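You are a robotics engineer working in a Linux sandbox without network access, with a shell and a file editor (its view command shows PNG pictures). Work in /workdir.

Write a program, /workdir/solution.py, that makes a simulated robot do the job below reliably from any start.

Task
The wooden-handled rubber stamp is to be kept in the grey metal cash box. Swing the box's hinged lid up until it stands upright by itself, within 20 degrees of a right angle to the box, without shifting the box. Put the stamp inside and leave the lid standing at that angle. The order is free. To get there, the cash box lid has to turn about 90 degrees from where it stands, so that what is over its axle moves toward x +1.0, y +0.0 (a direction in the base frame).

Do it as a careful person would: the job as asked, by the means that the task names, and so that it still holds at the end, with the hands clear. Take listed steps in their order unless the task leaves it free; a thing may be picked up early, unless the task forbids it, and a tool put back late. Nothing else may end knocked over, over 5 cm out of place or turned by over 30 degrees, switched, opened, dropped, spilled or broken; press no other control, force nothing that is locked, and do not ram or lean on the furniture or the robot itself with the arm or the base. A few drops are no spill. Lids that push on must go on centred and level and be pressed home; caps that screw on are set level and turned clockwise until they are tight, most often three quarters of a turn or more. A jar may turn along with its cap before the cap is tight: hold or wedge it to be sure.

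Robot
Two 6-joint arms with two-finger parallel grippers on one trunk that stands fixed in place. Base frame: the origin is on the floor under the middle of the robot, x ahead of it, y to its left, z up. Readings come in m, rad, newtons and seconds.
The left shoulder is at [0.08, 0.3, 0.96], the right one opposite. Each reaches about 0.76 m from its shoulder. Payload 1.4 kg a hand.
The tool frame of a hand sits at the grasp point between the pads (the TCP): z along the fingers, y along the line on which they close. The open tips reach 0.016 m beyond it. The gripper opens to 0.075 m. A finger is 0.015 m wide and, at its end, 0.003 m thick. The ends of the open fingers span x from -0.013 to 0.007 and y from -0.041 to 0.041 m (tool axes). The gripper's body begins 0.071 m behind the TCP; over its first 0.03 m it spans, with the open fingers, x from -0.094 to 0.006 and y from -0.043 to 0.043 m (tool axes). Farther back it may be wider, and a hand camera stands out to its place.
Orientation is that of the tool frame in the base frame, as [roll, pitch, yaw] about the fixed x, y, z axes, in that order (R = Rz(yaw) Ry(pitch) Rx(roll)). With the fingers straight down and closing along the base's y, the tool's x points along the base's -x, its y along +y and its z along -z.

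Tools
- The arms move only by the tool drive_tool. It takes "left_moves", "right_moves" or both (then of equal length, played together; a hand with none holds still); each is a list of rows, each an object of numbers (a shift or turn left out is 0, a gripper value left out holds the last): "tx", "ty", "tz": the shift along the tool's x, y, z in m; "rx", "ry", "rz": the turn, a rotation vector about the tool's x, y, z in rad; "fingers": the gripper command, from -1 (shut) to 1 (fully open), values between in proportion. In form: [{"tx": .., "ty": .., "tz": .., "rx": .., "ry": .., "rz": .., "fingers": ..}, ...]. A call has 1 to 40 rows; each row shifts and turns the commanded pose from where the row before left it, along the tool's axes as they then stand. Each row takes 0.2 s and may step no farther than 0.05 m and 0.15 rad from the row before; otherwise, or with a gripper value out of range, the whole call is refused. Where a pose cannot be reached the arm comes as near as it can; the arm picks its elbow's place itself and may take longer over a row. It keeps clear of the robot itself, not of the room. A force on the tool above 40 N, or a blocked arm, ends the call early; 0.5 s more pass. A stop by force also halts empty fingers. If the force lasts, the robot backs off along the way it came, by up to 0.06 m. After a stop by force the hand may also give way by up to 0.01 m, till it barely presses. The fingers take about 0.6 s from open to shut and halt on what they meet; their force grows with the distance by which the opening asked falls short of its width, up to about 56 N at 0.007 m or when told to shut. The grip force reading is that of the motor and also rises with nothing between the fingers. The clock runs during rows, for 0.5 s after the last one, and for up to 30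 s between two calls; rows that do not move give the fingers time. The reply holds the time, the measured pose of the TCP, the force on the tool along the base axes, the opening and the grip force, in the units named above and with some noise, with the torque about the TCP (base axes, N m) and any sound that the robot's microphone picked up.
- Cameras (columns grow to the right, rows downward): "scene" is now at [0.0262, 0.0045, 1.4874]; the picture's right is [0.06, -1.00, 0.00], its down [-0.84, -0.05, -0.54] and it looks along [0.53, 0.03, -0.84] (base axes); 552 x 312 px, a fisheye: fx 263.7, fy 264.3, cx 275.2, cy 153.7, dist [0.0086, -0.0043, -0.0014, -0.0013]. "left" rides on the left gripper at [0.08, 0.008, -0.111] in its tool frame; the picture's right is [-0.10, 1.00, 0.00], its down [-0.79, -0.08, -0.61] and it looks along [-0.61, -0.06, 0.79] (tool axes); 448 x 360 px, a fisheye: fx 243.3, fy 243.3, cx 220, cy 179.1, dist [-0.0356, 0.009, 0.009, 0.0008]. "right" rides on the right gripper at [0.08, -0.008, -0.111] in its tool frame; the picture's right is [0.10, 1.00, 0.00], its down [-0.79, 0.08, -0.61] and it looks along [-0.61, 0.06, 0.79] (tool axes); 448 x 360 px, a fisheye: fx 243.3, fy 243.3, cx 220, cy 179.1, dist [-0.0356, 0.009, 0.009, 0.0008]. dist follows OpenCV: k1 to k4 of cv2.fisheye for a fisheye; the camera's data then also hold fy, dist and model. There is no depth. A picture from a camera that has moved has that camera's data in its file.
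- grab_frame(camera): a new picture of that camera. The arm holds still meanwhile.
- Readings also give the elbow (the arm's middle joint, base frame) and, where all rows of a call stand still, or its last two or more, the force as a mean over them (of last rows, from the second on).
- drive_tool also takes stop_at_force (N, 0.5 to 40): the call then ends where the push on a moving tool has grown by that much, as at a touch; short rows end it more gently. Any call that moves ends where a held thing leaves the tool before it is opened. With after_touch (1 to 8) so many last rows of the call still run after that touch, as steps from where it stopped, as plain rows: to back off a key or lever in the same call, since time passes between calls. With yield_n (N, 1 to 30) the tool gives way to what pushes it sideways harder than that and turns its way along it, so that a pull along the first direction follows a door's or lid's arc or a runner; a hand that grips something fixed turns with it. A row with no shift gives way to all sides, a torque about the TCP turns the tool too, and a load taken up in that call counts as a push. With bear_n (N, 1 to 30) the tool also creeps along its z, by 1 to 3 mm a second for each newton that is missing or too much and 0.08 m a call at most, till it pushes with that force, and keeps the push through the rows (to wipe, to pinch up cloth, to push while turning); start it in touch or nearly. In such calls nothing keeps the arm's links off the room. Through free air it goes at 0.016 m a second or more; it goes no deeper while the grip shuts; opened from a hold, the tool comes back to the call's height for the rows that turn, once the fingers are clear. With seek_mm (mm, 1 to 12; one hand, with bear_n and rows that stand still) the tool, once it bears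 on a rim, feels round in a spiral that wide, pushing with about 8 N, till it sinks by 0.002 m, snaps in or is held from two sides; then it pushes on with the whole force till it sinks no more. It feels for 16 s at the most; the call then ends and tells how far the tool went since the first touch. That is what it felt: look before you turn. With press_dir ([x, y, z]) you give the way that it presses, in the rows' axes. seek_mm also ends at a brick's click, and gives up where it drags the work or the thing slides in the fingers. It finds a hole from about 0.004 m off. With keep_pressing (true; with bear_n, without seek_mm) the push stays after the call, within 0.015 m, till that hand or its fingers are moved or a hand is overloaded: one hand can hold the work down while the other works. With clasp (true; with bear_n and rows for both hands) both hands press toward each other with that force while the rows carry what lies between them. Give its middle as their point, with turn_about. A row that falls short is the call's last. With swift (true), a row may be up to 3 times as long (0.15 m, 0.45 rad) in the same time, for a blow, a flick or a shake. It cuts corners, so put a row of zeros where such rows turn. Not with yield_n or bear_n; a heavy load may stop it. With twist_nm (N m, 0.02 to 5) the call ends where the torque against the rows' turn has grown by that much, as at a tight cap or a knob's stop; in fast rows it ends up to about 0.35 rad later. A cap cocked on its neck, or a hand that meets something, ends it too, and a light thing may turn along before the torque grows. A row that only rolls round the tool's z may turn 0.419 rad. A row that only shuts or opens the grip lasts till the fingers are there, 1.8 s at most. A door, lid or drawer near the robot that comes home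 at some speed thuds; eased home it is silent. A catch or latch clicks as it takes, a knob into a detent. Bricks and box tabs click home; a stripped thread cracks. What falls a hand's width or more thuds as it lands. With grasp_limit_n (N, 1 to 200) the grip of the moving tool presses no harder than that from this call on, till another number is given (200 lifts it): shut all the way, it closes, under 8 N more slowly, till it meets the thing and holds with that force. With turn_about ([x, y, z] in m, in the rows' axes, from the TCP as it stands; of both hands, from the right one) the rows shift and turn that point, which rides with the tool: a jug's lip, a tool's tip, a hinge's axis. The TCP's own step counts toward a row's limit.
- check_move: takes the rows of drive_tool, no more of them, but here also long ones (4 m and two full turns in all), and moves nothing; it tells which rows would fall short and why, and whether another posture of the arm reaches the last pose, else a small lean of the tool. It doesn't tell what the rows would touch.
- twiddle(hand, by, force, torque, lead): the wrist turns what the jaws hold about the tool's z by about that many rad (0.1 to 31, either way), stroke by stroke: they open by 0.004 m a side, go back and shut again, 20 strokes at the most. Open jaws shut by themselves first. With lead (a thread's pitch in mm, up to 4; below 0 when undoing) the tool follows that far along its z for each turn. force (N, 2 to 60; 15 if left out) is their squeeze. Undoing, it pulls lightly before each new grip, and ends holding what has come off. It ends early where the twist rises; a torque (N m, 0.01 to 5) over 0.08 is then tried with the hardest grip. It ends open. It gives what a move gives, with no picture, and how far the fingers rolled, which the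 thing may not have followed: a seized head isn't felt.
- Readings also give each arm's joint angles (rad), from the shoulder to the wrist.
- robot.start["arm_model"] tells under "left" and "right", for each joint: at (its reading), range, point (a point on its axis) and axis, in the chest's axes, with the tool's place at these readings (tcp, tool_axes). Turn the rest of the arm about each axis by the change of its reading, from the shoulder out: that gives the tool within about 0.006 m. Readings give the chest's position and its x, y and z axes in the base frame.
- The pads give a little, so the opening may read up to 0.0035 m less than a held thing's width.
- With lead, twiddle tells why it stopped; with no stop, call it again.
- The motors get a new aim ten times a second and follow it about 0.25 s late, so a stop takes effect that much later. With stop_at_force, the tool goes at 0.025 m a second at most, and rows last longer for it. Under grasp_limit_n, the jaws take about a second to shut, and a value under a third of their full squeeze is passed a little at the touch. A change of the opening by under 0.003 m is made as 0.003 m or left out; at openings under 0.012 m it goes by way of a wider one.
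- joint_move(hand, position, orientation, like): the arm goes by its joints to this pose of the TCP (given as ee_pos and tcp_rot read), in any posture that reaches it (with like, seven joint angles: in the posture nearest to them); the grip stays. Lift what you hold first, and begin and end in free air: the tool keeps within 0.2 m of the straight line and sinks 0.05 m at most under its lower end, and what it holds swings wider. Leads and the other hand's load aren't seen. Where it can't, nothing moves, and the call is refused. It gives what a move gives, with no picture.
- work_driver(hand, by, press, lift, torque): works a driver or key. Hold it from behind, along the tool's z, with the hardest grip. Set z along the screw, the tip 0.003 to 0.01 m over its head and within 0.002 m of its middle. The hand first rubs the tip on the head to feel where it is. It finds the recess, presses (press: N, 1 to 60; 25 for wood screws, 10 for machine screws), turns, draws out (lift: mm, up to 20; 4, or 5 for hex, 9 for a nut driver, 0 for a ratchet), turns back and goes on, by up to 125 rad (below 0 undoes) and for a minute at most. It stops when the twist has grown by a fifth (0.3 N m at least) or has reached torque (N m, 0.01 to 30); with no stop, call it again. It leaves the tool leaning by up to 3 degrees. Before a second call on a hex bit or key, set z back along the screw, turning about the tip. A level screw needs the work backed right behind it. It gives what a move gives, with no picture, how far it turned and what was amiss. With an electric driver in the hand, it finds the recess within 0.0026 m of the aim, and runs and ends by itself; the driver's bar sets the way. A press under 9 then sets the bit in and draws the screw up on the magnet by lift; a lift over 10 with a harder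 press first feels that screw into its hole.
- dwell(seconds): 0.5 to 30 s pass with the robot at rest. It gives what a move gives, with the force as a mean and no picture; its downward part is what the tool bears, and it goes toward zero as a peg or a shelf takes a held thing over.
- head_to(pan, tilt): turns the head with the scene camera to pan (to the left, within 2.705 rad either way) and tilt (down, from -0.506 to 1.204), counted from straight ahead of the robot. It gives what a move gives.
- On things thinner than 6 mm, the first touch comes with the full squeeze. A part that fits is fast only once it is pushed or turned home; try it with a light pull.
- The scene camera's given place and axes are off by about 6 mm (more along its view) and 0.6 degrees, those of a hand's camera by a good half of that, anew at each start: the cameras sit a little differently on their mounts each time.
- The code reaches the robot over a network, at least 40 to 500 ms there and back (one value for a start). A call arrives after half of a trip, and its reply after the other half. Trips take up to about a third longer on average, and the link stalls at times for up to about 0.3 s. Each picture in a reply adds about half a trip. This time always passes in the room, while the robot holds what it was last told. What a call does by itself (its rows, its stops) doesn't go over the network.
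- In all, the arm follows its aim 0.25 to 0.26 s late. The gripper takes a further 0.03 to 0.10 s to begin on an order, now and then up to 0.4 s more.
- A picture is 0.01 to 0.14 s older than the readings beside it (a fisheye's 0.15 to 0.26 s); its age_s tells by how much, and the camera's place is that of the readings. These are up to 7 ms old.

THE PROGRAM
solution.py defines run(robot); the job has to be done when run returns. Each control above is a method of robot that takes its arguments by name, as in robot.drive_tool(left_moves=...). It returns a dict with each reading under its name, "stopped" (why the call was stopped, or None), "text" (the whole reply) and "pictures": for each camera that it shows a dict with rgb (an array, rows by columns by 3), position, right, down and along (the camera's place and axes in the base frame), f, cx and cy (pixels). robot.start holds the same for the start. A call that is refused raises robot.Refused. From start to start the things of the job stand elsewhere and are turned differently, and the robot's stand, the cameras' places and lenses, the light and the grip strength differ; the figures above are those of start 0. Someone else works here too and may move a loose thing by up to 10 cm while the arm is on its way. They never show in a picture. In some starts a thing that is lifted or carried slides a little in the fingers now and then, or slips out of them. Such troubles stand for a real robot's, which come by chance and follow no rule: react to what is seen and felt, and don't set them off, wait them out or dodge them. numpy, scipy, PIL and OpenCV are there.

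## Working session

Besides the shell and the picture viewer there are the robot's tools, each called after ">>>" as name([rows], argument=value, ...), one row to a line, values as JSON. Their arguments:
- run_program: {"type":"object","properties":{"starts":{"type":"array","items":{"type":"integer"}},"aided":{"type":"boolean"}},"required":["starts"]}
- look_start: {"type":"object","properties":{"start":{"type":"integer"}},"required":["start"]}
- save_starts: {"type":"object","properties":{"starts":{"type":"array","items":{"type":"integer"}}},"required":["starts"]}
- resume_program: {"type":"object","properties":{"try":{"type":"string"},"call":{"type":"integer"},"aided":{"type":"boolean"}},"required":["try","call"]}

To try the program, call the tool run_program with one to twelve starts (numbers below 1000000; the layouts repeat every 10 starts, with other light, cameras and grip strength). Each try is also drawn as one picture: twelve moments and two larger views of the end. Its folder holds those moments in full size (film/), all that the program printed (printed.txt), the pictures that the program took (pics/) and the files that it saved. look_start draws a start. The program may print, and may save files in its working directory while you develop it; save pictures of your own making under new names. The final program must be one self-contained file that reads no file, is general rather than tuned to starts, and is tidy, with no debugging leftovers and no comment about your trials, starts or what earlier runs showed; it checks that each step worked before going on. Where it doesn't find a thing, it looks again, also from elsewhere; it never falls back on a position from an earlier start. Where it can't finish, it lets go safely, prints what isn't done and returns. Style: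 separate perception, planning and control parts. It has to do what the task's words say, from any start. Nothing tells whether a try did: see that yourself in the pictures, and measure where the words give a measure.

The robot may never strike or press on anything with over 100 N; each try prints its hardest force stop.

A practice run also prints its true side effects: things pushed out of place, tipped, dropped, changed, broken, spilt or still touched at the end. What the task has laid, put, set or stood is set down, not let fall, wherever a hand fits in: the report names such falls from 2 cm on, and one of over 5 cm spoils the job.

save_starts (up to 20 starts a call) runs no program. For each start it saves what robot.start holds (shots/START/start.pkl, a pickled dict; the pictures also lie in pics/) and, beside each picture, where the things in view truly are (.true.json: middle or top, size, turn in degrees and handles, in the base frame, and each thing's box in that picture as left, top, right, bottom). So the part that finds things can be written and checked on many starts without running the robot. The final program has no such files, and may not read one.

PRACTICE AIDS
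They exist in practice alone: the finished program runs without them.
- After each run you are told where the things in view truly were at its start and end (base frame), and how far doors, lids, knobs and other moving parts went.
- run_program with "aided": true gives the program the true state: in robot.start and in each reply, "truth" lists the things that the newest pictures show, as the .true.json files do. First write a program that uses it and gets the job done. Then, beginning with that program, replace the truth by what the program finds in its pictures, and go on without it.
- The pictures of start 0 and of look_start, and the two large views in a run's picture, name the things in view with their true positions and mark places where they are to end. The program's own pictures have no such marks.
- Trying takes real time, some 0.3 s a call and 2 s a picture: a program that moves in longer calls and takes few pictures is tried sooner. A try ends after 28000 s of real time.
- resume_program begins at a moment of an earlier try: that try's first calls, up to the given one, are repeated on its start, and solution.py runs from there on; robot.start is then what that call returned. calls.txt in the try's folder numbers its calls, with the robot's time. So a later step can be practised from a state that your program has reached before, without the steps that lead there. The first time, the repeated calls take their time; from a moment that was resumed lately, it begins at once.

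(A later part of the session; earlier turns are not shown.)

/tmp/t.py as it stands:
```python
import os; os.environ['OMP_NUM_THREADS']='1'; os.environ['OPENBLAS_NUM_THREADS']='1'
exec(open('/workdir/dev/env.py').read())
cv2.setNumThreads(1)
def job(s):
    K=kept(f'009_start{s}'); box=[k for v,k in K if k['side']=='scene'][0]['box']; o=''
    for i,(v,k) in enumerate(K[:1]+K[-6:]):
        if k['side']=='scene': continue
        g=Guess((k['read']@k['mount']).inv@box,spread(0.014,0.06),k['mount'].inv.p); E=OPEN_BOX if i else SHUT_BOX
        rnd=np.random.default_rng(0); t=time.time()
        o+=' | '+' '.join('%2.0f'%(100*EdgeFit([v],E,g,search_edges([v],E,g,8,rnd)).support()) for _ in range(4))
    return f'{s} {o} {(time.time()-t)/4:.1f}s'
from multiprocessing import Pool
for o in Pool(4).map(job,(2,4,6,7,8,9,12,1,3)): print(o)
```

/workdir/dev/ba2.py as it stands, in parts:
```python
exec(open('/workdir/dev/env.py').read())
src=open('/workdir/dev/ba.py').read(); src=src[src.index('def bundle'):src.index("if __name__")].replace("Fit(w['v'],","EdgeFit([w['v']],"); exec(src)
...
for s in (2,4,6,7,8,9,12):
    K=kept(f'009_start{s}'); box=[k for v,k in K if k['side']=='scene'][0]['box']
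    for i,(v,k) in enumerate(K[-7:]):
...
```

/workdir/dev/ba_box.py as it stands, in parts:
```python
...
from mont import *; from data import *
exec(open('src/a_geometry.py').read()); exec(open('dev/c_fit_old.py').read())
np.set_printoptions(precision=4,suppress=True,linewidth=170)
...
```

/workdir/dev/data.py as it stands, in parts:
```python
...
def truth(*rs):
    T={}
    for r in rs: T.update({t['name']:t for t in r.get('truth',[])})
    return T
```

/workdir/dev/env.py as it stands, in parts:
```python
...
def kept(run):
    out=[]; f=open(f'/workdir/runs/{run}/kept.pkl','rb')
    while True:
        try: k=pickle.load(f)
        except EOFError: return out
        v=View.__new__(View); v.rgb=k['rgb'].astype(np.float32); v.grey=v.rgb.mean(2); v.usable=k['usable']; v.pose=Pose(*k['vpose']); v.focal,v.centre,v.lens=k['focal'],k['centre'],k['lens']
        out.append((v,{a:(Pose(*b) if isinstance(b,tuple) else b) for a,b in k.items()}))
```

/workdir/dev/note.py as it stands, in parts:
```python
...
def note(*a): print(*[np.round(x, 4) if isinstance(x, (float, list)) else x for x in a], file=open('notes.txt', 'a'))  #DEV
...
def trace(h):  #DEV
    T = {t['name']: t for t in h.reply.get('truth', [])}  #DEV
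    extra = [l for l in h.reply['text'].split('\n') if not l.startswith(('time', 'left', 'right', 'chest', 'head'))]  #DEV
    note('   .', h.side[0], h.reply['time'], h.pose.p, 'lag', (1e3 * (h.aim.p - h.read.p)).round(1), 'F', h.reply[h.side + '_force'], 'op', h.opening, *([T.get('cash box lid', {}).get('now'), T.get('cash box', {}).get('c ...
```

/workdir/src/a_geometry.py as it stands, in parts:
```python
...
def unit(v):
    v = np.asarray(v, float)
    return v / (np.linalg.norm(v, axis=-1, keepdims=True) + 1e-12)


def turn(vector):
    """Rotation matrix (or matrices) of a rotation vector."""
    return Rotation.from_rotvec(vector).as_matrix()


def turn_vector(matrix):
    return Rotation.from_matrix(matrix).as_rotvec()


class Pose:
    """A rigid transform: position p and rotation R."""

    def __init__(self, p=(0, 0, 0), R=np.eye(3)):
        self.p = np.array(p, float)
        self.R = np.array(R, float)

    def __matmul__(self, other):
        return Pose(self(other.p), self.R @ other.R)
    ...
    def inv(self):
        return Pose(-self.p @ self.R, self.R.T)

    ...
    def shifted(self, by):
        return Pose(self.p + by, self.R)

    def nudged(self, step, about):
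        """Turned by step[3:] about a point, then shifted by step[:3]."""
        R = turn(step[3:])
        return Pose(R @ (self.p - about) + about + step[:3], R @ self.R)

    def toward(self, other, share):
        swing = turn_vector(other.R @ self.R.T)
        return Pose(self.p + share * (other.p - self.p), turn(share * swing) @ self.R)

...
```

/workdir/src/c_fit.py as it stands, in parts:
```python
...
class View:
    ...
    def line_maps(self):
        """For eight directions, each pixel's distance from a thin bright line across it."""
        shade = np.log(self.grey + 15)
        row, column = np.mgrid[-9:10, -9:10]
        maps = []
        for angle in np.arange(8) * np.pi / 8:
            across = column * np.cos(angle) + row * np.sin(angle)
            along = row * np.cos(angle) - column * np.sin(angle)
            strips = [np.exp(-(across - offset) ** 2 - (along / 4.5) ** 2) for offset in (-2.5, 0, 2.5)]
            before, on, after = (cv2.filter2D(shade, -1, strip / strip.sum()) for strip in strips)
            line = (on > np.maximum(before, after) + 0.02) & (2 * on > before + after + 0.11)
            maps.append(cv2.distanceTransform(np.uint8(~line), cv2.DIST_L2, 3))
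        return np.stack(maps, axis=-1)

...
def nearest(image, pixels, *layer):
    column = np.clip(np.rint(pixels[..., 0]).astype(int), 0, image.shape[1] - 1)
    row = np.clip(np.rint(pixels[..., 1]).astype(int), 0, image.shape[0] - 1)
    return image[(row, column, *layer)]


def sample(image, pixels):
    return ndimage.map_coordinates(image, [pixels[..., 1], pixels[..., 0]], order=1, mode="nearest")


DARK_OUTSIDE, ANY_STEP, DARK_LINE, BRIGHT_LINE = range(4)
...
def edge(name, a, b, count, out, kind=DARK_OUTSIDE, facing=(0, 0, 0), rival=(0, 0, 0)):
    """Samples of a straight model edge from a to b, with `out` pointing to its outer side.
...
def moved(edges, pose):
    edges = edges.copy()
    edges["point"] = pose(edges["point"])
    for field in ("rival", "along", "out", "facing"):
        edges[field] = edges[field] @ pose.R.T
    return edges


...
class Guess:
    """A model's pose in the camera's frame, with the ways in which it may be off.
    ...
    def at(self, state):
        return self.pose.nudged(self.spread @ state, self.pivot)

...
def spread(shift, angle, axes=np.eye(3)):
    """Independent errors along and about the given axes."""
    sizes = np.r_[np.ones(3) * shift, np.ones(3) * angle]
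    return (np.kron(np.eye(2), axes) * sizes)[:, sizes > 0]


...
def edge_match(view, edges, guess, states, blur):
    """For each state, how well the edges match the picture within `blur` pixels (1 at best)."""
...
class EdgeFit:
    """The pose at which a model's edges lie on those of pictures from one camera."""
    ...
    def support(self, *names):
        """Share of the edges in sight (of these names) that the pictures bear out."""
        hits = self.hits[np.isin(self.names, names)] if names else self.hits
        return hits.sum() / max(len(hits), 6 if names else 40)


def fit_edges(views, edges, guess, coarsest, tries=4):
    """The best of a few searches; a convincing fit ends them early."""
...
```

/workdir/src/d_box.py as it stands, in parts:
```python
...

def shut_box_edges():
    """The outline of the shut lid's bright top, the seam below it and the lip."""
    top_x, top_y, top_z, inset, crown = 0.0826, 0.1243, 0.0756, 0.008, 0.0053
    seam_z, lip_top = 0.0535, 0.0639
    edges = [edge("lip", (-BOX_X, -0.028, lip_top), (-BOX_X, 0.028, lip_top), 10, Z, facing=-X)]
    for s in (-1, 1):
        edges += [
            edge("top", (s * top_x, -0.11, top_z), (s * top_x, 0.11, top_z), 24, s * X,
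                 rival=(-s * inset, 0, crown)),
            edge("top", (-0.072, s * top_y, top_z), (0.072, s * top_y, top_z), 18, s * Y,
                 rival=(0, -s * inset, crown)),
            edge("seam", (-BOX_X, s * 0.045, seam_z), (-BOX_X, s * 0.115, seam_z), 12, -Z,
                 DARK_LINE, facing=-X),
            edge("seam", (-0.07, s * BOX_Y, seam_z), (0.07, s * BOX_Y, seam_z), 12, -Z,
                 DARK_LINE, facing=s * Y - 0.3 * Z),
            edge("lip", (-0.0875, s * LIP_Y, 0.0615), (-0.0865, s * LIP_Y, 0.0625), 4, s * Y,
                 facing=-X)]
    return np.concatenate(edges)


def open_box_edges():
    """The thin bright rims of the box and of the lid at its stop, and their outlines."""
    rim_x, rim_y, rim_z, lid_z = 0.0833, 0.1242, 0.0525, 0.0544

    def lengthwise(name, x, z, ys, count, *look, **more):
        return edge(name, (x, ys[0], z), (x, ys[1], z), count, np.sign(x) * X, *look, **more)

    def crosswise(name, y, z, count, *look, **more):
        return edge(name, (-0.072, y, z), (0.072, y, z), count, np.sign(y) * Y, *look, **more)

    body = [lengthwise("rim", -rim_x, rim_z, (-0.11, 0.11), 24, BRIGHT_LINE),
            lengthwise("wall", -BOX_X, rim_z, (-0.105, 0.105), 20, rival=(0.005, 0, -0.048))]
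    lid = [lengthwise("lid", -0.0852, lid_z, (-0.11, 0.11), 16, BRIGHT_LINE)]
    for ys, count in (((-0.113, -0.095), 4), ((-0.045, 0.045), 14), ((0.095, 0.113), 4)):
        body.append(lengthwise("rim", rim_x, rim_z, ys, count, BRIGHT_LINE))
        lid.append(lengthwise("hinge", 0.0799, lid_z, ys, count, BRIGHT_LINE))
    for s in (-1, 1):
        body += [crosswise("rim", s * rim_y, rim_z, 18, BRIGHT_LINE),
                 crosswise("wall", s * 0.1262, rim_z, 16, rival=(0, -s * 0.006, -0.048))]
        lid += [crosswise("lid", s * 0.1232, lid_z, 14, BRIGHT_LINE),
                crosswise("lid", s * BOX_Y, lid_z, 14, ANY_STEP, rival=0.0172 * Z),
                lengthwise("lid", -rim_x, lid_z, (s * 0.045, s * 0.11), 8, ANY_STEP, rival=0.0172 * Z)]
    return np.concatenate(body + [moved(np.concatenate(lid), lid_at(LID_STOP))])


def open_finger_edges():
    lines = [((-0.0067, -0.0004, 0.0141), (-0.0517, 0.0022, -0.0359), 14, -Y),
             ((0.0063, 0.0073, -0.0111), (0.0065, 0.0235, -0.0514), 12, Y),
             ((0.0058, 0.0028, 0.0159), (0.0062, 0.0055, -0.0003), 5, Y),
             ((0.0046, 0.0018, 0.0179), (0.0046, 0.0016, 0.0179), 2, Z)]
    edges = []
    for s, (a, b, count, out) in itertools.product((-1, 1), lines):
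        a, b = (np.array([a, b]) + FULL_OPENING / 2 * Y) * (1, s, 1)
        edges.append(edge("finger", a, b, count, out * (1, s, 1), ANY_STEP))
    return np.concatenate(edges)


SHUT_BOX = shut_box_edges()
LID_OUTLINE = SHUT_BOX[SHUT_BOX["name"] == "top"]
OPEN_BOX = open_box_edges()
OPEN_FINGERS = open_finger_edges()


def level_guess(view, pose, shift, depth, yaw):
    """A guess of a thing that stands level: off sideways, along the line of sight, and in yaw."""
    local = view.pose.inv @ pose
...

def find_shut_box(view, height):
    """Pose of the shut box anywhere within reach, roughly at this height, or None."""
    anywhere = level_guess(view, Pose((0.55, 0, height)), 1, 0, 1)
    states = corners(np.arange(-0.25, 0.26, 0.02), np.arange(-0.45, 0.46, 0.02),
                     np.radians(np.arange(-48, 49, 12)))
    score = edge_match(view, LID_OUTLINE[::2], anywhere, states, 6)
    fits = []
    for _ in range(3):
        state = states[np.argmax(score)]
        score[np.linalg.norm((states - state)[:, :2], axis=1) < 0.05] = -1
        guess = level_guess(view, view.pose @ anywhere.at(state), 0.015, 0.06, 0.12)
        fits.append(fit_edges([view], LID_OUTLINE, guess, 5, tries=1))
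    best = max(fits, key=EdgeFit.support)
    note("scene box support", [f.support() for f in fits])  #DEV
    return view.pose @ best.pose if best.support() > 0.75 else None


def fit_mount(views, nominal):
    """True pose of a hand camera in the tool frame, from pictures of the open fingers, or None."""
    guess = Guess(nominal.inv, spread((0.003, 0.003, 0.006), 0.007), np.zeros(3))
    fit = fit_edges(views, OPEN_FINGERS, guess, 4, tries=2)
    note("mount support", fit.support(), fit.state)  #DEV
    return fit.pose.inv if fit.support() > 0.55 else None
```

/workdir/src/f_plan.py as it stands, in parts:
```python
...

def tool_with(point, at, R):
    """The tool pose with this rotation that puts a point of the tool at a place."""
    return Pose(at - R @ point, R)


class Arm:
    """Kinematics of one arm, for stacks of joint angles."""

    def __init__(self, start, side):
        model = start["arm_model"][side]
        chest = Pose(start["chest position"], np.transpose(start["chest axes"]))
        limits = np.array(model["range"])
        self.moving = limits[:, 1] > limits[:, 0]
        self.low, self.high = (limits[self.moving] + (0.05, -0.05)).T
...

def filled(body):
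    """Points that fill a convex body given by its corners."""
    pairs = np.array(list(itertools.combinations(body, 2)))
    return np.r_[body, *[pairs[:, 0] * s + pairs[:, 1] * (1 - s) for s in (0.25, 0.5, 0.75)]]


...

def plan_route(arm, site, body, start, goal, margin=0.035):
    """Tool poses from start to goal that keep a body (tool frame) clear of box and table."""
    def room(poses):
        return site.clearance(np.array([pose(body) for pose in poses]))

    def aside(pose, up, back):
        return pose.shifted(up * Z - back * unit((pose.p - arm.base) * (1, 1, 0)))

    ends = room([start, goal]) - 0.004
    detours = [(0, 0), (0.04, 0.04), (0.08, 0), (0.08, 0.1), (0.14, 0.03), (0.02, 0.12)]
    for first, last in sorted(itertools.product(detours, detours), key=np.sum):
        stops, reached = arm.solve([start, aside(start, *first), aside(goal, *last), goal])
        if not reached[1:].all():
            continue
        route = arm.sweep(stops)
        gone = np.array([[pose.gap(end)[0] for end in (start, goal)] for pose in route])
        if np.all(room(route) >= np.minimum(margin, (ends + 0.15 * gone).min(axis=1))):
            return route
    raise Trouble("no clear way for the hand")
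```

View /workdir/view/a.png

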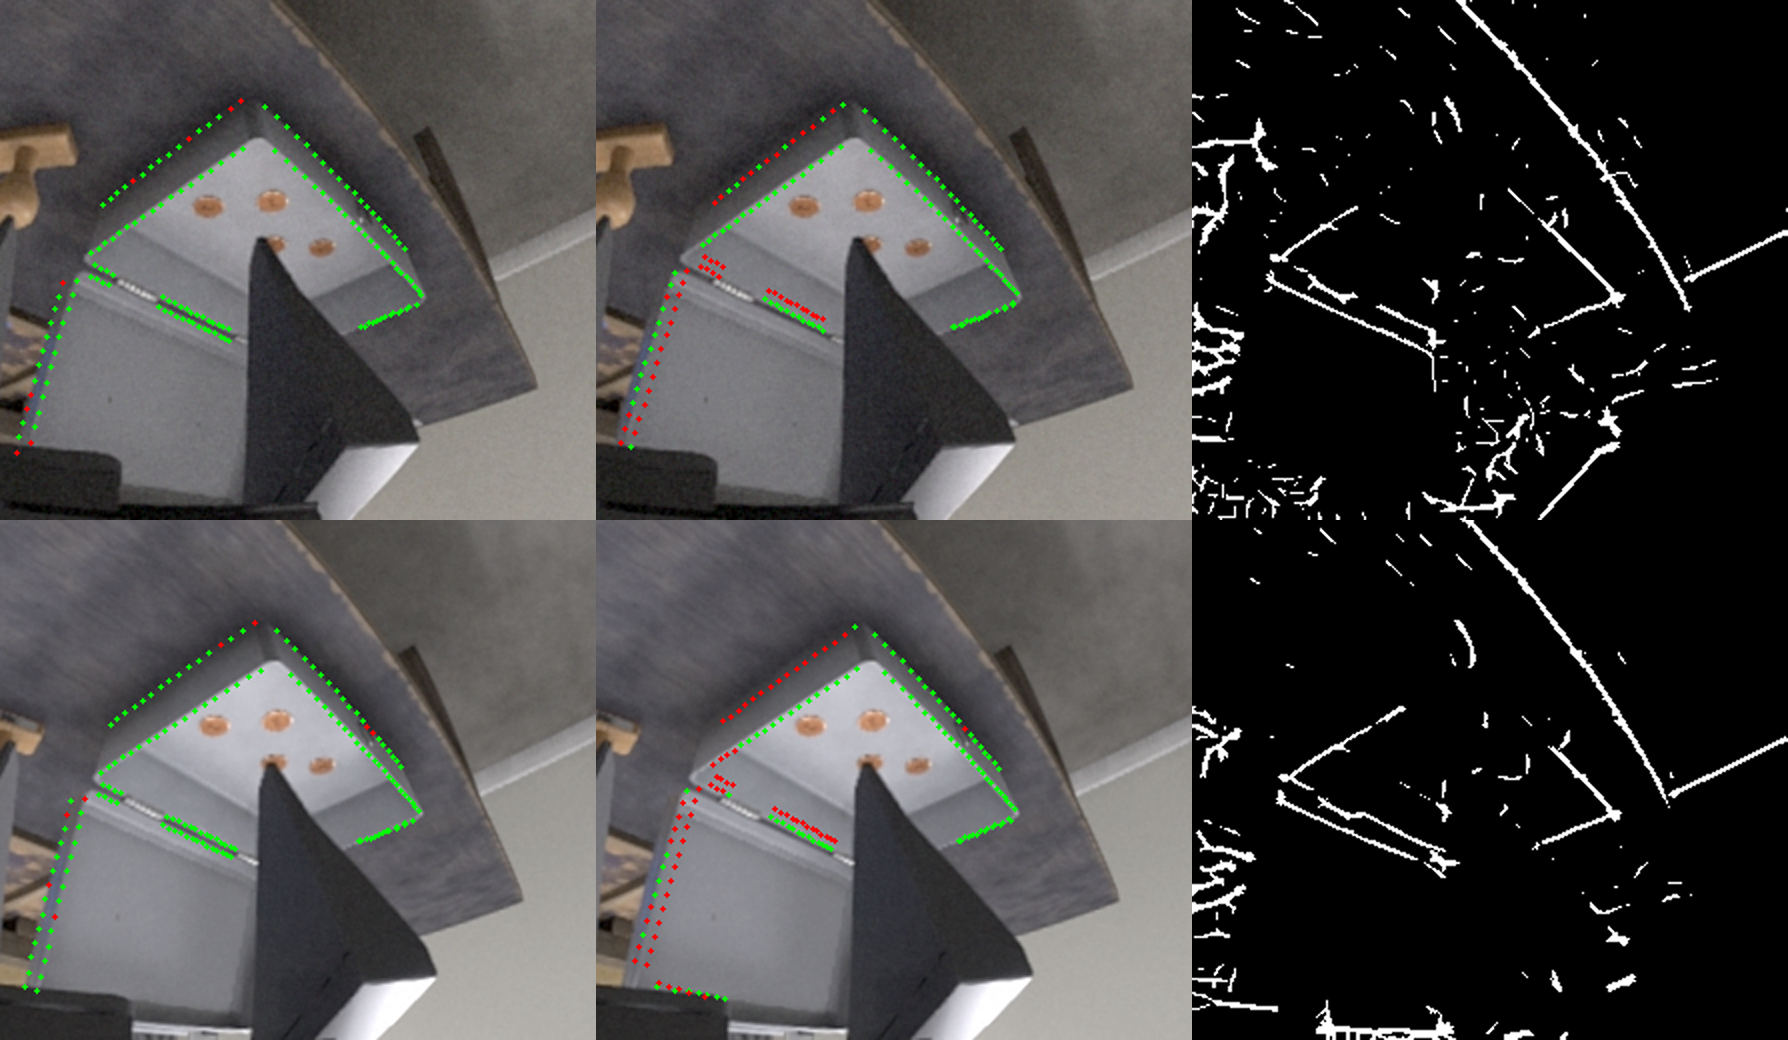

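```bash
cd /workdir && python - <<'E'
s=open('src/d_box.py').read()
s=s.replace('''        lid.append(lengthwise("hinge", 0.0799, lid_z, ys, count, BRIGHT_LINE))\n''','').replace("((-0.045, 0.045), 14)","((-0.045, 0.045), 16)")
open('src/d_box.py','w').write(s)
s=open('src/c_fit.py').read()
s=s.replace("line = (on > np.maximum(before, after) + 0.02) & (2 * on > before + after + 0.11)","line = (on > np.maximum(before, after) - 0.02) & (2 * on > before + after + 0.1)")
open('src/c_fit.py','w').write(s)
E
sed -i 's/range(4))$/range(2))/; s/Pool(4)/Pool(2)/' /tmp/t.py; time python /tmp/t.py
```

```text
2  | 95 95 | 96 96 | 91 88 | 82 82 | 88 88 | 90 90 0.8s
4  | 99 96 | 96 97 | 93 93 | 76 72 | 93 93 | 93 93 0.7s
6  | 98 98 | 95 95 | 84 84 | 64 63 | 95 95 | 84 85 0.7s
7  | 100 100 | 97 97 | 88 90 | 75 77 | 91 91 | 92 91 0.6s
8  | 100 100 | 97 97 | 94 94 | 76 74 | 97 97 | 90 92 0.7s
9  | 96 96 | 97 97 | 92 92 | 71 69 | 95 95 | 95 94 0.7s
12  | 98 99 | 97 97 | 83 84 | 67 64 | 83 81 | 85 88 0.7s
1  | 99 99 | 65 45 | 67 65 | 58 56 | 49 49 | 60 59 0.7s
3  | 97 97 | 56 58 | 76 77 | 51 51 | 57 57 | 56 56 0.7s
real	1m21.780s
user	2m24.225s
sys	0m2.070s
```

```bash
cd /workdir && cat > src/b_shapes.py <<'E'
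# =============================================================================
# Shapes of the things and of the hand (metres)
# =============================================================================

def corners(xs, ys, zs):
    return np.array(list(itertools.product(xs, ys, zs)))


def filled(body):
    """Points that fill a convex body given by its corners."""
    pairs = np.array(list(itertools.combinations(body, 2)))
    between = [pairs[:, 0] * share + pairs[:, 1] * (1 - share) for share in (0.25, 0.5, 0.75)]
    return np.concatenate([body] + between)


def block_distance(points, low, high):
    """Distance of points from an axis-aligned block, below 0 inside it."""
    beyond = np.maximum(np.subtract(low, points), np.subtract(points, high))
    return np.linalg.norm(np.maximum(beyond, 0), axis=-1) + np.minimum(beyond.max(axis=-1), 0)


# Box frame: origin under its middle on the table, x toward the hinge, z up.
BOX_X, BOX_Y = 0.084, 0.125
BOX_INSIDE = np.array([0.080, 0.121])
BOX_WALL, BOX_FLOOR, BOX_RIM = 0.003, 0.004, 0.053
HINGE = np.array([0.086, 0.0, 0.054])
LID_TOP, CARRY_HANDLE_TOP = 0.082, 0.099
LID_STOP = np.radians(105)
LIP_Y, LIP_UNDERSIDE, LIP_DEPTH = 0.035, 0.056, 0.007
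COIN_RADIUS = 0.012


def lid_at(angle):
    """Where points of the shut lid go, in the box frame, when it is opened by an angle."""
    return Pose().nudged(np.r_[0, 0, 0, angle * Y], HINGE)


# Stamp frame: origin under its middle, x along the block, z up the handle, the label toward -y.
BLOCK = np.array([(-0.031, -0.0155, 0.0), (0.031, 0.0155, 0.0205)])
BLOCK_WOOD = BLOCK + [(0, 0, 0.004), (0, 0, 0)]
LABEL = np.array([(-0.025, -0.0155, 0.005), (0.025, -0.0155, 0.0163)])
# The turned handle is a row of balls.
HANDLE_CENTRES = np.outer([24, 28, 32, 36, 40, 44.5, 49.5, 54, 59, 62.5], 0.001 * Z)
HANDLE_RADII = np.array([8.4, 8.2, 7.7, 7.4, 7.9, 9.3, 11.1, 12.8, 14.5, 15.7]) * 0.001
STAMP_MIDDLE, KNOB = 0.033 * Z, 0.061 * Z
STAMP_BODY = np.concatenate([filled(corners(*BLOCK.T))] + [
    centre + radius * unit(corners(*[(-1, 0, 1)] * 3))
    for centre, radius in zip(HANDLE_CENTRES[4::5], HANDLE_RADII[4::5])])
# What points up when it rests: on its rubber, on a long side, or on an end and the knob.
RESTING_UPS = unit([Z, Y, -Y, (0.946, 0, -0.324), (-0.946, 0, -0.324)])


def stamp_distance(points):
    """Distance of points (stamp frame) from the stamp."""
    handle = np.linalg.norm(points[..., None, :] - HANDLE_CENTRES[1::2], axis=-1) - HANDLE_RADII[1::2]
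    return np.minimum(handle.min(axis=-1), block_distance(points, *BLOCK))


def stamp_bottom(stamp):
    return stamp(STAMP_BODY)[:, 2].min()


def levelling(stamp):
    """The least turn, as a rotation vector, after which the stamp would rest on a level floor."""
    ups = RESTING_UPS @ stamp.R.T
    return swing(ups[np.argmax(ups[:, 2])], Z)


# Tool frame: the end of a finger's inner face when the jaws are shut, and the middle of the pads.
FINGERTIP = np.array([-0.001, 0.0, 0.018])
PAD = np.array([-0.002, 0.0, 0.0])
FULL_OPENING = 0.075
PALM_BODY = corners((-0.094, 0.006), (-0.046, 0.046), (-0.071, -0.1))
WRIST_BODY = corners((-0.078, -0.01), (-0.034, 0.034), (-0.1, -0.19))
CAMERA_BODY = corners((-0.02, 0.02), (-0.02, 0.02), (-0.035, 0.002))


def finger_body(opening, sign):
    """Corners of one finger in the tool frame."""
    shape = np.array([(0.005, 0, 0.018), (-0.008, 0, 0.018), (0.005, 0.003, 0.018),
                      (0.006, 0, -0.07), (-0.08, 0, -0.07),
                      (0.006, 0.026, -0.055), (0.006, 0.026, -0.07), (-0.08, 0.026, -0.07)])
    return (shape + opening / 2 * Y) * (1, sign, 1)


def finger_points(opening):
    """Points on both fingers, closest together near their tips."""
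    shares = np.array([0, 0.08, 0.17, 0.28, 0.42, 0.6, 0.8, 1])[:, None, None]
    points = []
    for sign in (-1, 1):
        body = finger_body(opening, sign)
        tips, roots = body[[0, 1, 2, 1, 1]], np.r_[body[[3, 4, 5, 7]], [body[3:5].mean(axis=0)]]
        points.append((tips + shares * (roots - tips)).reshape(-1, 3))
    return np.concatenate(points)


def housing_points(mount):
    """Points in the palm, the wrist, and the camera with its stalk."""
    stalk = np.linspace(mount(-0.02 * Z), (-0.01, 0, -0.14), 8)
    return np.concatenate([filled(PALM_BODY), filled(WRIST_BODY), filled(mount(CAMERA_BODY)), stalk])


class Site:
    """What is known of the work place. The box's pose also gives the table's height."""

    def __init__(self):
        self.box = self.stamp = None
        self.lid = 0.0
        self.coins = np.zeros((0, 3))

    @property
    def lid_stands(self):
        return abs(self.lid - np.pi / 2) <= np.radians(20)

    @property
    def stamp_stored(self):
        if self.stamp is None:
            return False
        body = self.box.inv(self.stamp(STAMP_BODY))
        within_walls = np.all(np.abs(body[:, :2]) < BOX_INSIDE + 0.015)
        return within_walls and body[:, 2].min() < BOX_RIM / 2

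    def floor_under(self, point):
        in_box = np.all(np.abs(self.box.inv(point)[:2]) < (BOX_X, BOX_Y))
        return self.box.p[2] + in_box * BOX_FLOOR

    def clearance(self, points):
        """Least distance of points from the table, the box, its lid and the resting stamp."""
        local = self.box.inv(points)
        from_wall = np.abs(block_distance(local[..., :2], (-BOX_X, -BOX_Y), (BOX_X, BOX_Y)))
        on_lid = lid_at(self.lid).inv(local)
        distances = [
            local[..., 2],
            np.hypot(from_wall, np.maximum(local[..., 2] - BOX_RIM, 0)) - BOX_WALL,
            block_distance(on_lid, (-BOX_X - LIP_DEPTH, -BOX_Y, BOX_RIM), (BOX_X, BOX_Y, LID_TOP)),
            block_distance(on_lid, (-0.008, -0.06, LID_TOP), (0.008, 0.06, CARRY_HANDLE_TOP))]
        if self.stamp is not None:
            distances.append(stamp_distance(self.stamp.inv(points)))
        return np.min(distances, axis=(0, -1))


E
python - <<'E'
s=open('src/a_geometry.py').read()
s=s.replace('''class Pose:''','''def swing(a, b):
    """Rotation vector of the least turn that takes one direction to another."""
    axis = np.cross(a, b)
    return unit(axis) * np.arctan2(np.linalg.norm(axis), np.dot(a, b))


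class Pose:''').replace('''        swing = turn_vector(other.R @ self.R.T)
        return Pose(self.p + share * (other.p - self.p), turn(share * swing) @ self.R)''','''        whole = turn_vector(other.R @ self.R.T)
        return Pose(self.p + share * (other.p - self.p), turn(share * whole) @ self.R)''')
open('src/a_geometry.py','w').write(s)
E
cat > src/e_stamp.py <<'E'
# =============================================================================
# Perception: the stamp and the coins, by their warm colour
# =============================================================================

def wood_map(view):
    """For each pixel, from 0 to 1, how much of it shows orange wood or copper."""
    rgb = cv2.GaussianBlur(view.rgb, (0, 0), 0.7)
    lit = rgb[view.grey >= np.percentile(view.grey, 30)] + 1
    cast = np.median(lit / lit.mean(axis=1, keepdims=True), axis=0)
    red, green, blue = np.moveaxis(rgb / cast, 2, 0)
    warmth = np.maximum(np.minimum(red - blue, 2.4 * (red - green)), 0)
    purity = ndimage.maximum_filter(warmth / (red + blue + 16), 3)
    share = warmth / (ndimage.maximum_filter(warmth, 5) + 1)
    return np.clip(2 * share - 0.4, 0, 1) * np.clip((purity - 0.13) / 0.1, 0, 1)


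def stamp_outline(pose, rays):
    """How far each ray passes outside the stamp's bare wood, below 0 if through it."""
    eye, rays = pose.inv.p, rays @ pose.R
    normals = unit(np.cross(rays[:, None], np.eye(3)))

    def block_outline(low, high, rounding):
        half = (high - low) / 2 - rounding
        slabs = np.abs(normals @ (eye - (low + high) / 2)) - np.abs(normals) @ half
        return slabs.max(axis=1) - rounding

    balls = HANDLE_CENTRES - eye
    passing = np.sqrt(np.maximum(np.sum(balls ** 2, axis=1) - (rays @ balls.T) ** 2, 0))
    outline = np.minimum((passing - HANDLE_RADII).min(axis=1), block_outline(*BLOCK_WOOD, 0.004))
    if eye[1] < LABEL[0, 1]:
        outline = np.maximum(outline, -block_outline(*LABEL, 0))
    return outline


class WoodFinder:
    """Finds the stamp and the coins in a picture that was taken from a known place."""

    LEAST_OVERLAP = 0.7

    def __init__(self, view, camera, site):
        self.view, self.camera, self.site = view, camera, site
        self.wood = wood_map(view)

    def patches(self, height):
        """Middle and area of each warm patch, supposing that it is at this height."""
        mask = ndimage.binary_opening((self.wood > 0.65) & self.view.usable, np.ones((3, 3)))
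        count, _, stats, middles = cv2.connectedComponentsWithStats(np.uint8(mask))
        rays = self.view.rays(middles[1:count]) @ self.camera.R.T
        ranges = (self.camera.p[2] - height) / np.maximum(-rays[:, 2], 0.01)
        areas = stats[1:, cv2.CC_STAT_AREA] * ranges ** 2 / self.view.focal.prod()
        return self.camera.p + rays * ranges[:, None], areas

    def coins(self):
        """Middles of the coins on the box's floor, in the box frame."""
        middles, areas = self.patches(self.site.box.p[2] + BOX_FLOOR)
        middles = self.site.box.inv(middles)
        on_floor = np.all(np.abs(middles[:, :2]) < BOX_INSIDE, axis=1)
        return middles[on_floor & (areas < 1.3 * np.pi * COIN_RADIUS ** 2)]

    def telling(self, rays, point):
        """Which rays toward a point neither are stopped by the box nor end on a coin."""
        in_box = self.site.box.inv @ self.camera
        spots = in_box(rays * in_box.p[2] / np.maximum(-rays @ in_box.R[2], 0.01)[:, None])
        spots += (in_box.p - spots) * BOX_FLOOR / in_box.p[2]
        from_coins = np.linalg.norm(spots[:, None] - self.site.coins, axis=-1)
        free = np.all(from_coins > COIN_RADIUS + 0.003, axis=1)
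        walls = [(Pose(), axis, sign * (BOX_X, BOX_Y)[axis]) for axis in (0, 1) for sign in (-1, 1)]
        for frame, axis, level in walls + [(lid_at(self.site.lid), 2, BOX_RIM)]:
            camera = frame.inv @ in_box
            ahead, heading = level - camera.p[axis], rays @ camera.R[axis]
            if ahead * (camera(point)[axis] - level) > 0:
                hits = camera(rays * (ahead / (heading + 1e-12))[:, None])
                on_wall = block_distance(hits, (-BOX_X, -BOX_Y, 0), (BOX_X, BOX_Y, BOX_RIM)) < 0.003
                free &= ~on_wall | (ahead * heading < 0)
        return free

    def fit(self, guess, blurs, rays_at_most=1500):
        """Moves the stamp's silhouette onto the wood. Gives their overlap and the stamp's pose."""
        state = np.zeros(guess.size)
        for blur in blurs:
            pose = guess.at(state)
            pixel_size = np.linalg.norm(pose(STAMP_MIDDLE)) / self.view.focal[0]
            margin = 0.006 + 2 * blur
            softness = np.hypot(0.9 * pixel_size, 1.15 * blur)
            shape = self.view.pixels(pose(STAMP_BODY))
            low, high = shape.min(axis=0) - margin / pixel_size, shape.max(axis=0) + margin / pixel_size
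            pitch = max(1.0, np.sqrt(np.prod(high - low) / rays_at_most))
            pixels = np.mgrid[low[0]:high[0]:pitch, low[1]:high[1]:pitch].reshape(2, -1).T
            rays = self.view.rays(pixels)
            keep = (nearest(self.view.usable, pixels) & self.telling(rays, pose(STAMP_MIDDLE))
                    & (stamp_outline(pose, rays) < margin))
            wood = sample(cv2.GaussianBlur(self.wood, (0, 0), blur / pixel_size + 0.1), pixels[keep])
            rays = rays[keep]

            def cover(state):
                return 0.5 - 0.5 * np.tanh(stamp_outline(guess.at(state), rays) / softness)

            state = least_squares(lambda s: np.r_[3 * (cover(s) - wood), s], state,
                                  method="lm", ftol=1e-3).x
        smallest = 0.0005 / (pitch * pixel_size) ** 2
        both, either = np.minimum(cover(state), wood).sum(), np.maximum(cover(state), wood).sum()
        return both / max(either, smallest), self.camera @ guess.at(state)

    def guess(self, stamp, shift, angle, pivot=STAMP_MIDDLE):
        local = self.camera.inv @ stamp
        return Guess(local, spread(shift, angle, self.camera.R.T), local(pivot))

    def track(self, stamp, shift, angle, pivot=STAMP_MIDDLE):
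        """The stamp's pose near an expected one, or None if it is not there."""
        overlap, found = self.fit(self.guess(stamp, shift, angle, pivot), (0.005, 0.002, 0))
        note("track", overlap, 1e3 * (found(KNOB) - stamp(KNOB)), np.degrees(turn_vector(found.R @ stamp.R.T)))  #DEV
        return found if overlap > self.LEAST_OVERLAP else None

    def resting_near(self, middle):
        """The best fit of a stamp that stands or lies about there."""
        rough = []
        for up, yaw in itertools.product(RESTING_UPS[:4], np.arange(8) * np.pi / 4):
            stamp = tool_with(STAMP_MIDDLE, middle, turn(yaw * Z) @ turn(swing(up, Z)))
            stamp = stamp.shifted((self.site.floor_under(middle) - stamp_bottom(stamp)) * Z)
            rough.append(self.fit(self.guess(stamp, (0.03, 0.03, 0.004), (0, 0, 0.8)),
                                  (0.007, 0.002), 350))
        rough.sort(key=lambda fit: -fit[0])
        fine = [self.fit(self.guess(stamp, 0.004, (0.04, 0.04, 0.3)), (0.002, 0))
                for _, stamp in rough[:5]]
        return max(fine, key=lambda fit: fit[0])

    def search(self):
        """The stamp's pose anywhere on the table within reach, or None."""
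        middles, areas = self.patches(self.site.box.p[2] + 0.025)
        likely = (areas > 0.0006) & (areas < 0.006) & (block_distance(middles[:, :2], *WORK_AREA) < 0)
        order = np.argsort(np.abs(np.log(areas[likely] / 0.002)))
        fits = [self.resting_near(middle) for middle in middles[likely][order[:4]]]
        note("search", [f[0] for f in fits], areas[likely] * 1e4)  #DEV
        overlap, found = max(fits, key=lambda fit: fit[0], default=(0, None))
        return found if overlap > self.LEAST_OVERLAP else None


E
python - <<'E'
s=open('src/d_box.py').read()
old=s[s.index('def open_box_edges():'):s.index('def open_finger_edges')]
new='''def lengthwise(name, x, z, ys, count, *look, **more):
    return edge(name, (x, ys[0], z), (x, ys[1], z), count, np.sign(x) * X, *look, **more)


def crosswise(name, y, z, count, *look, **more):
    return edge(name, (-0.072, y, z), (0.072, y, z), count, np.sign(y) * Y, *look, **more)


def shut_box_edges():
    """The outline of the shut lid's bright top, the seam below it and the lip."""
    top_x, top_y, top_z, inset, crown = 0.0826, 0.1243, 0.0756, 0.008, 0.0053
    seam_z, lip_top = 0.0535, 0.0639
    edges = [edge("lip", (-BOX_X, -0.028, lip_top), (-BOX_X, 0.028, lip_top), 10, Z, facing=-X)]
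    for s in (-1, 1):
        edges += [
            lengthwise("top", s * top_x, top_z, (-0.11, 0.11), 24, rival=(-s * inset, 0, crown)),
            crosswise("top", s * top_y, top_z, 18, rival=(0, -s * inset, crown)),
            edge("seam", (-BOX_X, s * 0.045, seam_z), (-BOX_X, s * 0.115, seam_z), 12, -Z,
                 DARK_LINE, facing=-X),
            edge("seam", (-0.07, s * BOX_Y, seam_z), (0.07, s * BOX_Y, seam_z), 12, -Z,
                 DARK_LINE, facing=s * Y - 0.3 * Z),
            edge("lip", (-0.0875, s * LIP_Y, 0.0615), (-0.0865, s * LIP_Y, 0.0625), 4, s * Y,
                 facing=-X)]
    return np.concatenate(edges)


def tray_edges():
    """The thin bright rim of the open box and the outline of its tapering walls."""
    rim_x, rim_y, rim_z = 0.0833, 0.1242, 0.0525
    edges = [lengthwise("rim", -rim_x, rim_z, (-0.11, 0.11), 24, BRIGHT_LINE),
             lengthwise("rim", rim_x, rim_z, (-0.045, 0.045), 16, BRIGHT_LINE),
             lengthwise("wall", -BOX_X, rim_z, (-0.105, 0.105), 20, rival=(0.005, 0, -0.048))]
    for s in (-1, 1):
        edges += [lengthwise("rim", rim_x, rim_z, (s * 0.095, s * 0.113), 4, BRIGHT_LINE),
                  crosswise("rim", s * rim_y, rim_z, 18, BRIGHT_LINE),
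                  crosswise("wall", s * 0.1262, rim_z, 16, rival=(0, -s * 0.006, -0.048))]
    return np.concatenate(edges)


def raised_lid_edges(angle):
    """The rim and the outline of the lid, seen from its inside."""
    rim_z, skirt = 0.0544, 0.0172 * Z
    edges = [lengthwise("lid", -0.0852, rim_z, (-0.11, 0.11), 16, BRIGHT_LINE)]
    for s in (-1, 1):
        edges += [crosswise("lid", s * 0.1232, rim_z, 14, BRIGHT_LINE),
                  crosswise("lid", s * BOX_Y, rim_z, 14, ANY_STEP, rival=skirt),
                  lengthwise("lid", -0.0833, rim_z, (s * 0.045, s * 0.11), 8, ANY_STEP, rival=skirt)]
    return moved(np.concatenate(edges), lid_at(angle))


'''
s=s[:s.index('def shut_box_edges')]+new+s[s.index('def open_finger_edges'):]
s=s.replace("OPEN_BOX = open_box_edges()","OPEN_BOX = np.concatenate([tray_edges(), raised_lid_edges(LID_STOP)])")
s=s.replace("OPEN_FINGERS = open_finger_edges()\n","OPEN_FINGERS = open_finger_edges()\n\n# The part of the table that the arms can serve: least and greatest x and y.\nWORK_AREA = np.array([(0.25, -0.48), (0.88, 0.48)])\n")
old=s[s.index('def find_shut_box'):s.index('def fit_mount')]
new='''def find_box(view, edges, height, depth):
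    """The best fit of a box anywhere in the work area, at about this height."""
    anywhere = level_guess(view, Pose(height * Z), 1, 0, 1)
    xs, ys = (np.arange(low, high, 0.02) for low, high in WORK_AREA.T)
    states = corners(xs, ys, np.radians(np.arange(-48, 49, 12)))
    score = edge_match(view, edges[::2], anywhere, states, 6)
    fits = []
    for _ in range(3):
        state = states[np.argmax(score)]
        score[np.linalg.norm((states - state)[:, :2], axis=1) < 0.05] = -1
        guess = level_guess(view, view.pose @ anywhere.at(state), 0.015, depth, 0.12)
        fits.append(fit_edges([view], edges, guess, 5, tries=1))
    return max(fits, key=EdgeFit.support)


def measure_lid(view, box):
    """The angle of the raised lid of a box whose pose is given in the camera's frame."""
    fixed = Guess(box, spread(1, 1), box.p)
    angles = np.radians(np.arange(45, 136))
    scores = [edge_match(view, raised_lid_edges(angle), fixed, np.zeros((1, 6)), 1.5)[0]
              for angle in angles]
    return angles[np.argmax(ndimage.gaussian_filter1d(scores, 2))]


'''
s=s.replace(old,new)
open('src/d_box.py','w').write(s)
s=open('src/f_plan.py').read()
tw=s[s.index('def tool_with'):s.index('class Arm')]
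s=s.replace(tw,'')
s=s[:s.index('def filled')]+s[s.index('def plan_route'):]
open('src/f_plan.py','w').write(s)
s=open('src/a_geometry.py').read()
s+='''def pose_with(point, at, R):
    """The pose with this rotation that puts one of its own points at a place."""
    return Pose(at - R @ point, R)


'''
open('src/a_geometry.py','w').write(s)
E
sed -i 's/tool_with/pose_with/g' src/*.py dev/e2.py dev/e3.py
cat > /tmp/t.py <<'E'
import os; os.environ['OMP_NUM_THREADS']='1'; os.environ['OPENBLAS_NUM_THREADS']='1'
exec(open('/workdir/dev/env.py').read())
cv2.setNumThreads(1)
def job(s):
    global note
    N=[]; note=lambda *a: N.append(a) if a[0]=='search' else None
    K=kept(f'009_start{s}'); v,k=[(v,k) for v,k in K if k['side']=='scene'][0]; box=k['box']; T=truth(*[k for v,k in K if k.get('truth')])
    t=time.time(); a=find_box(v,OPEN_BOX,box.p[2],0); b=find_box(v,LID_OUTLINE,box.p[2],0); t1=time.time()
    o=f"{s} open {a.support():.2f} rim {a.support('rim'):.2f} wall {a.support('wall'):.2f} lid {a.support('lid'):.2f} ang {np.degrees(measure_lid(v,a.pose)):.0f} shut {b.support():.2f} {t1-t:.1f}s"
    site=Site(); op=T['cash box lid']['now']>50; site.box=v.pose@(a if op else b).pose; site.lid=op*LID_STOP
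    W=WoodFinder(v,v.pose,site); site.coins=W.coins(); t=time.time(); st=W.search()
    rel=site.box.inv@st; tr=np.subtract(T['rubber stamp']['centre'],T['cash box']['centre'])
    o+=f" coins {(site.coins[:,:2]*1e3).round().ravel()}\n   stamp {N} err {(1e3*(rel.p-tr*(1,1,0))).round(1)} up {rel.R[2].round(2)} yaw {(np.degrees(rel.yaw)-T['rubber stamp']['yaw']+90)%180-90:.0f} {time.time()-t:.1f}s"
    return o
from multiprocessing import Pool
for o in Pool(2).map(job,(2,4,6,7,8,9,12,1,3,5)): print(o)
E
time python /tmp/t.py
```

```text
2 open 0.79 rim 0.70 wall 0.96 lid 0.77 ang 106 shut 0.55 6.6s coins [ 14. -62.  10.  14. -21.  50. -26. -32.]
   stamp [('search', [np.float64(0.9341800077037142), np.float64(0.7569987826111345)], array([42.3812, 20.6865]))] err [ 2.3 -2.2 -3.3] up [ 0.03 -0.02  1.  ] yaw -1 2.7s
4 open 0.80 rim 0.74 wall 0.96 lid 0.77 ang 108 shut 0.83 6.7s coins [  9.  13.  15. -62. -21.  50. -26. -31.]
   stamp [('search', [np.float64(0.9303017610565526)], array([24.9948]))] err [-0.2 -3.9 -2. ] up [-0.02 -0.01  1.  ] yaw 2 1.4s
6 open 0.94 rim 1.00 wall 1.00 lid 0.84 ang 108 shut 0.90 6.6s coins [  9.  15.  15. -61. -20.  49. -26. -31.]
   stamp [('search', [np.float64(0.9057329633754528), np.float64(0.7545677143223198), np.float64(0.41765150666351397)], array([36.0202, 22.3022,  7.2707]))] err [10.7 -3.1 -7. ] up [-0.   -0.04  1.  ] yaw 8 4.3s
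7 open 0.81 rim 0.79 wall 0.96 lid 0.75 ang 108 shut 0.82 6.7s coins [  9.  15.  14. -60. -22.  51. -28. -30.]
   stamp [('search', [np.float64(0.9124719784993134)], array([19.8076]))] err [ 7.7 -2.  -7.7] up [ 0.04 -0.    1.  ] yaw -0 1.4s
8 open 0.86 rim 0.80 wall 0.96 lid 0.86 ang 108 shut 0.89 6.9s coins [ 15. -61.  10.  15. -20.  51. -25. -31.]
   stamp [('search', [np.float64(0.9453702115144985), np.float64(0.7724489336636186)], array([32.3545, 21.6652]))] err [ 1.7 -1.9 -3.4] up [-0.01 -0.01  1.  ] yaw 0 2.8s
9 open 0.88 rim 0.94 wall 0.96 lid 0.77 ang 108 shut 0.85 6.0s coins [  9.  14.  13. -61. -20.  50. -25. -32.]
   stamp [('search', [np.float64(0.893601524596015), np.float64(0.7772180093011138)], array([31.8728, 22.0104]))] err [ 7.7 -2.4 -7.2] up [-0.   -0.03  1.  ] yaw 4 2.8s
12 open 0.84 rim 0.82 wall 0.94 lid 0.81 ang 106 shut 0.55 6.6s coins [ 10.  15.  13. -60. -21.  49. -25. -29.]
   stamp [('search', [np.float64(0.9396662250766045), np.float64(0.7755125612959676), np.float64(0.6699653189977245)], array([ 7.4184, 31.0568, 20.4222]))] err [ 1.5 -1.5 -3.9] up [ 0.02 -0.01  1.  ] yaw -1 4.8s
1 open 0.51 rim 0.70 wall 0.79 lid 0.16 ang 45 shut 1.00 6.3s coins []
   stamp [('search', [np.float64(0.9421585006981941)], array([20.2553]))] err [ 2.6 -1.2 -4.5] up [-0.03 -0.01  1.  ] yaw -1 1.3s
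3 open 0.54 rim 0.71 wall 0.87 lid 0.19 ang 45 shut 1.00 6.5s coins []
   stamp [('search', [np.float64(0.9316090694723188)], array([21.896]))] err [ 4.4  2.2 -3.7] up [ 0.02 -0.01  1.  ] yaw 1 1.2s
5 open 0.44 rim 0.63 wall 0.46 lid 0.24 ang 123 shut 1.00 5.3s coins []
   stamp [('search', [np.float64(0.9013927543016631)], array([23.259]))] err [ 3.1  1.1 -5.3] up [ 0.01 -0.01  1.  ] yaw -1 0.8s
real	0m51.934s
user	1m28.032s
sys	0m1.844s
```

```bash
cd /workdir && python - <<'E'
s=open('src/e_stamp.py').read()
s=s.replace("margin = 0.006 + 2 * blur","margin = 0.004 + 2 * blur + 3 * pixel_size")
open('src/e_stamp.py','w').write(s)
s=open('src/d_box.py').read()
s=s.replace("angles = np.radians(np.arange(45, 136))","angles = np.linspace(np.radians(45), LID_STOP, 61)")
open('src/d_box.py','w').write(s)
s=open('/tmp/t.py').read()
s=s.replace("box.p[2],0)","box.p[2],0.02)").replace("{t1-t:.1f}s","{(1e3*((v.pose@a.pose).p-T['cash box']['centre']+0.026*Z)).round()} {(1e3*(box.p-T['cash box']['centre']+0.026*Z)).round()}").replace(" coins {(site.coins[:,:2]*1e3).round().ravel()}","").replace("{N}","{np.round(N[0][1],2)}")
open('/tmp/t.py','w').write(s)
E
python /tmp/t.py
```

```text
2 open 0.84 rim 0.79 wall 1.00 lid 0.80 ang 105 shut 0.52 [11.  5.  7.] [10.  3.  8.]
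   stamp [0.93 0.58] err [ 1.6 -2.3 -2.7] up [ 0.03 -0.03  1.  ] yaw -0 1.5s
4 open 0.80 rim 0.73 wall 0.96 lid 0.77 ang 105 shut 0.86 [ 0. -5. -1.] [ 1. -6. -3.]
   stamp [0.93] err [-0.2 -3.4 -2.1] up [-0.02 -0.01  1.  ] yaw 1 0.9s
6 open 0.92 rim 1.00 wall 1.00 lid 0.78 ang 105 shut 0.58 [10.  4.  4.] [10.  3.  2.]
   stamp [0.89 0.62 0.39] err [ 9.5 -2.4 -6.3] up [-0.   -0.04  1.  ] yaw 8 4.1s
7 open 0.81 rim 0.77 wall 0.96 lid 0.75 ang 105 shut 0.87 [7. 3. 5.] [6. 2. 5.]
   stamp [0.89] err [ 6.7 -1.6 -6.3] up [ 0.04 -0.    1.  ] yaw -0 0.8s
8 open 0.85 rim 0.79 wall 0.96 lid 0.84 ang 105 shut 0.76 [5. 4. 3.] [ 8.  3. -1.]
   stamp [0.94 0.64] err [ 1.8 -1.1 -3.5] up [-0.02 -0.01  1.  ] yaw 1 1.8s
9 open 0.82 rim 0.74 wall 0.96 lid 0.81 ang 105 shut 0.93 [11. -3.  2.] [11. -4.  0.]
   stamp [0.9  0.63] err [ 7.1 -2.  -6.6] up [-0.   -0.03  1.  ] yaw 5 2.6s
12 open 0.85 rim 0.80 wall 0.94 lid 0.85 ang 105 shut 0.58 [-2.  3. -1.] [-2.  1. -2.]
   stamp [0.93 0.64 0.54] err [ 1.1 -1.2 -3.4] up [ 0.02 -0.01  1.  ] yaw -1 3.8s
1 open 0.58 rim 0.68 wall 0.98 lid 0.25 ang 102 shut 1.00 [-12.   3.  23.] [-0.  3.  7.]
   stamp [0.93] err [ 1.6 -0.5 -3.8] up [-0.03 -0.01  1.  ] yaw -1 1.2s
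3 open 0.54 rim 0.67 wall 0.92 lid 0.20 ang 105 shut 1.00 [-6. 13. 19.] [ 3. 11.  4.]
   stamp [0.92] err [ 3.8  2.5 -3. ] up [ 0.02 -0.01  1.  ] yaw 2 0.8s
5 open 0.48 rim 0.69 wall 0.56 lid 0.23 ang 100 shut 1.00 [ 67.  15. -29.] [ 7. -3. -1.]
   stamp [0.9] err [ 2.7  1.3 -4.7] up [ 0.   -0.01  1.  ] yaw -1 0.8s
```

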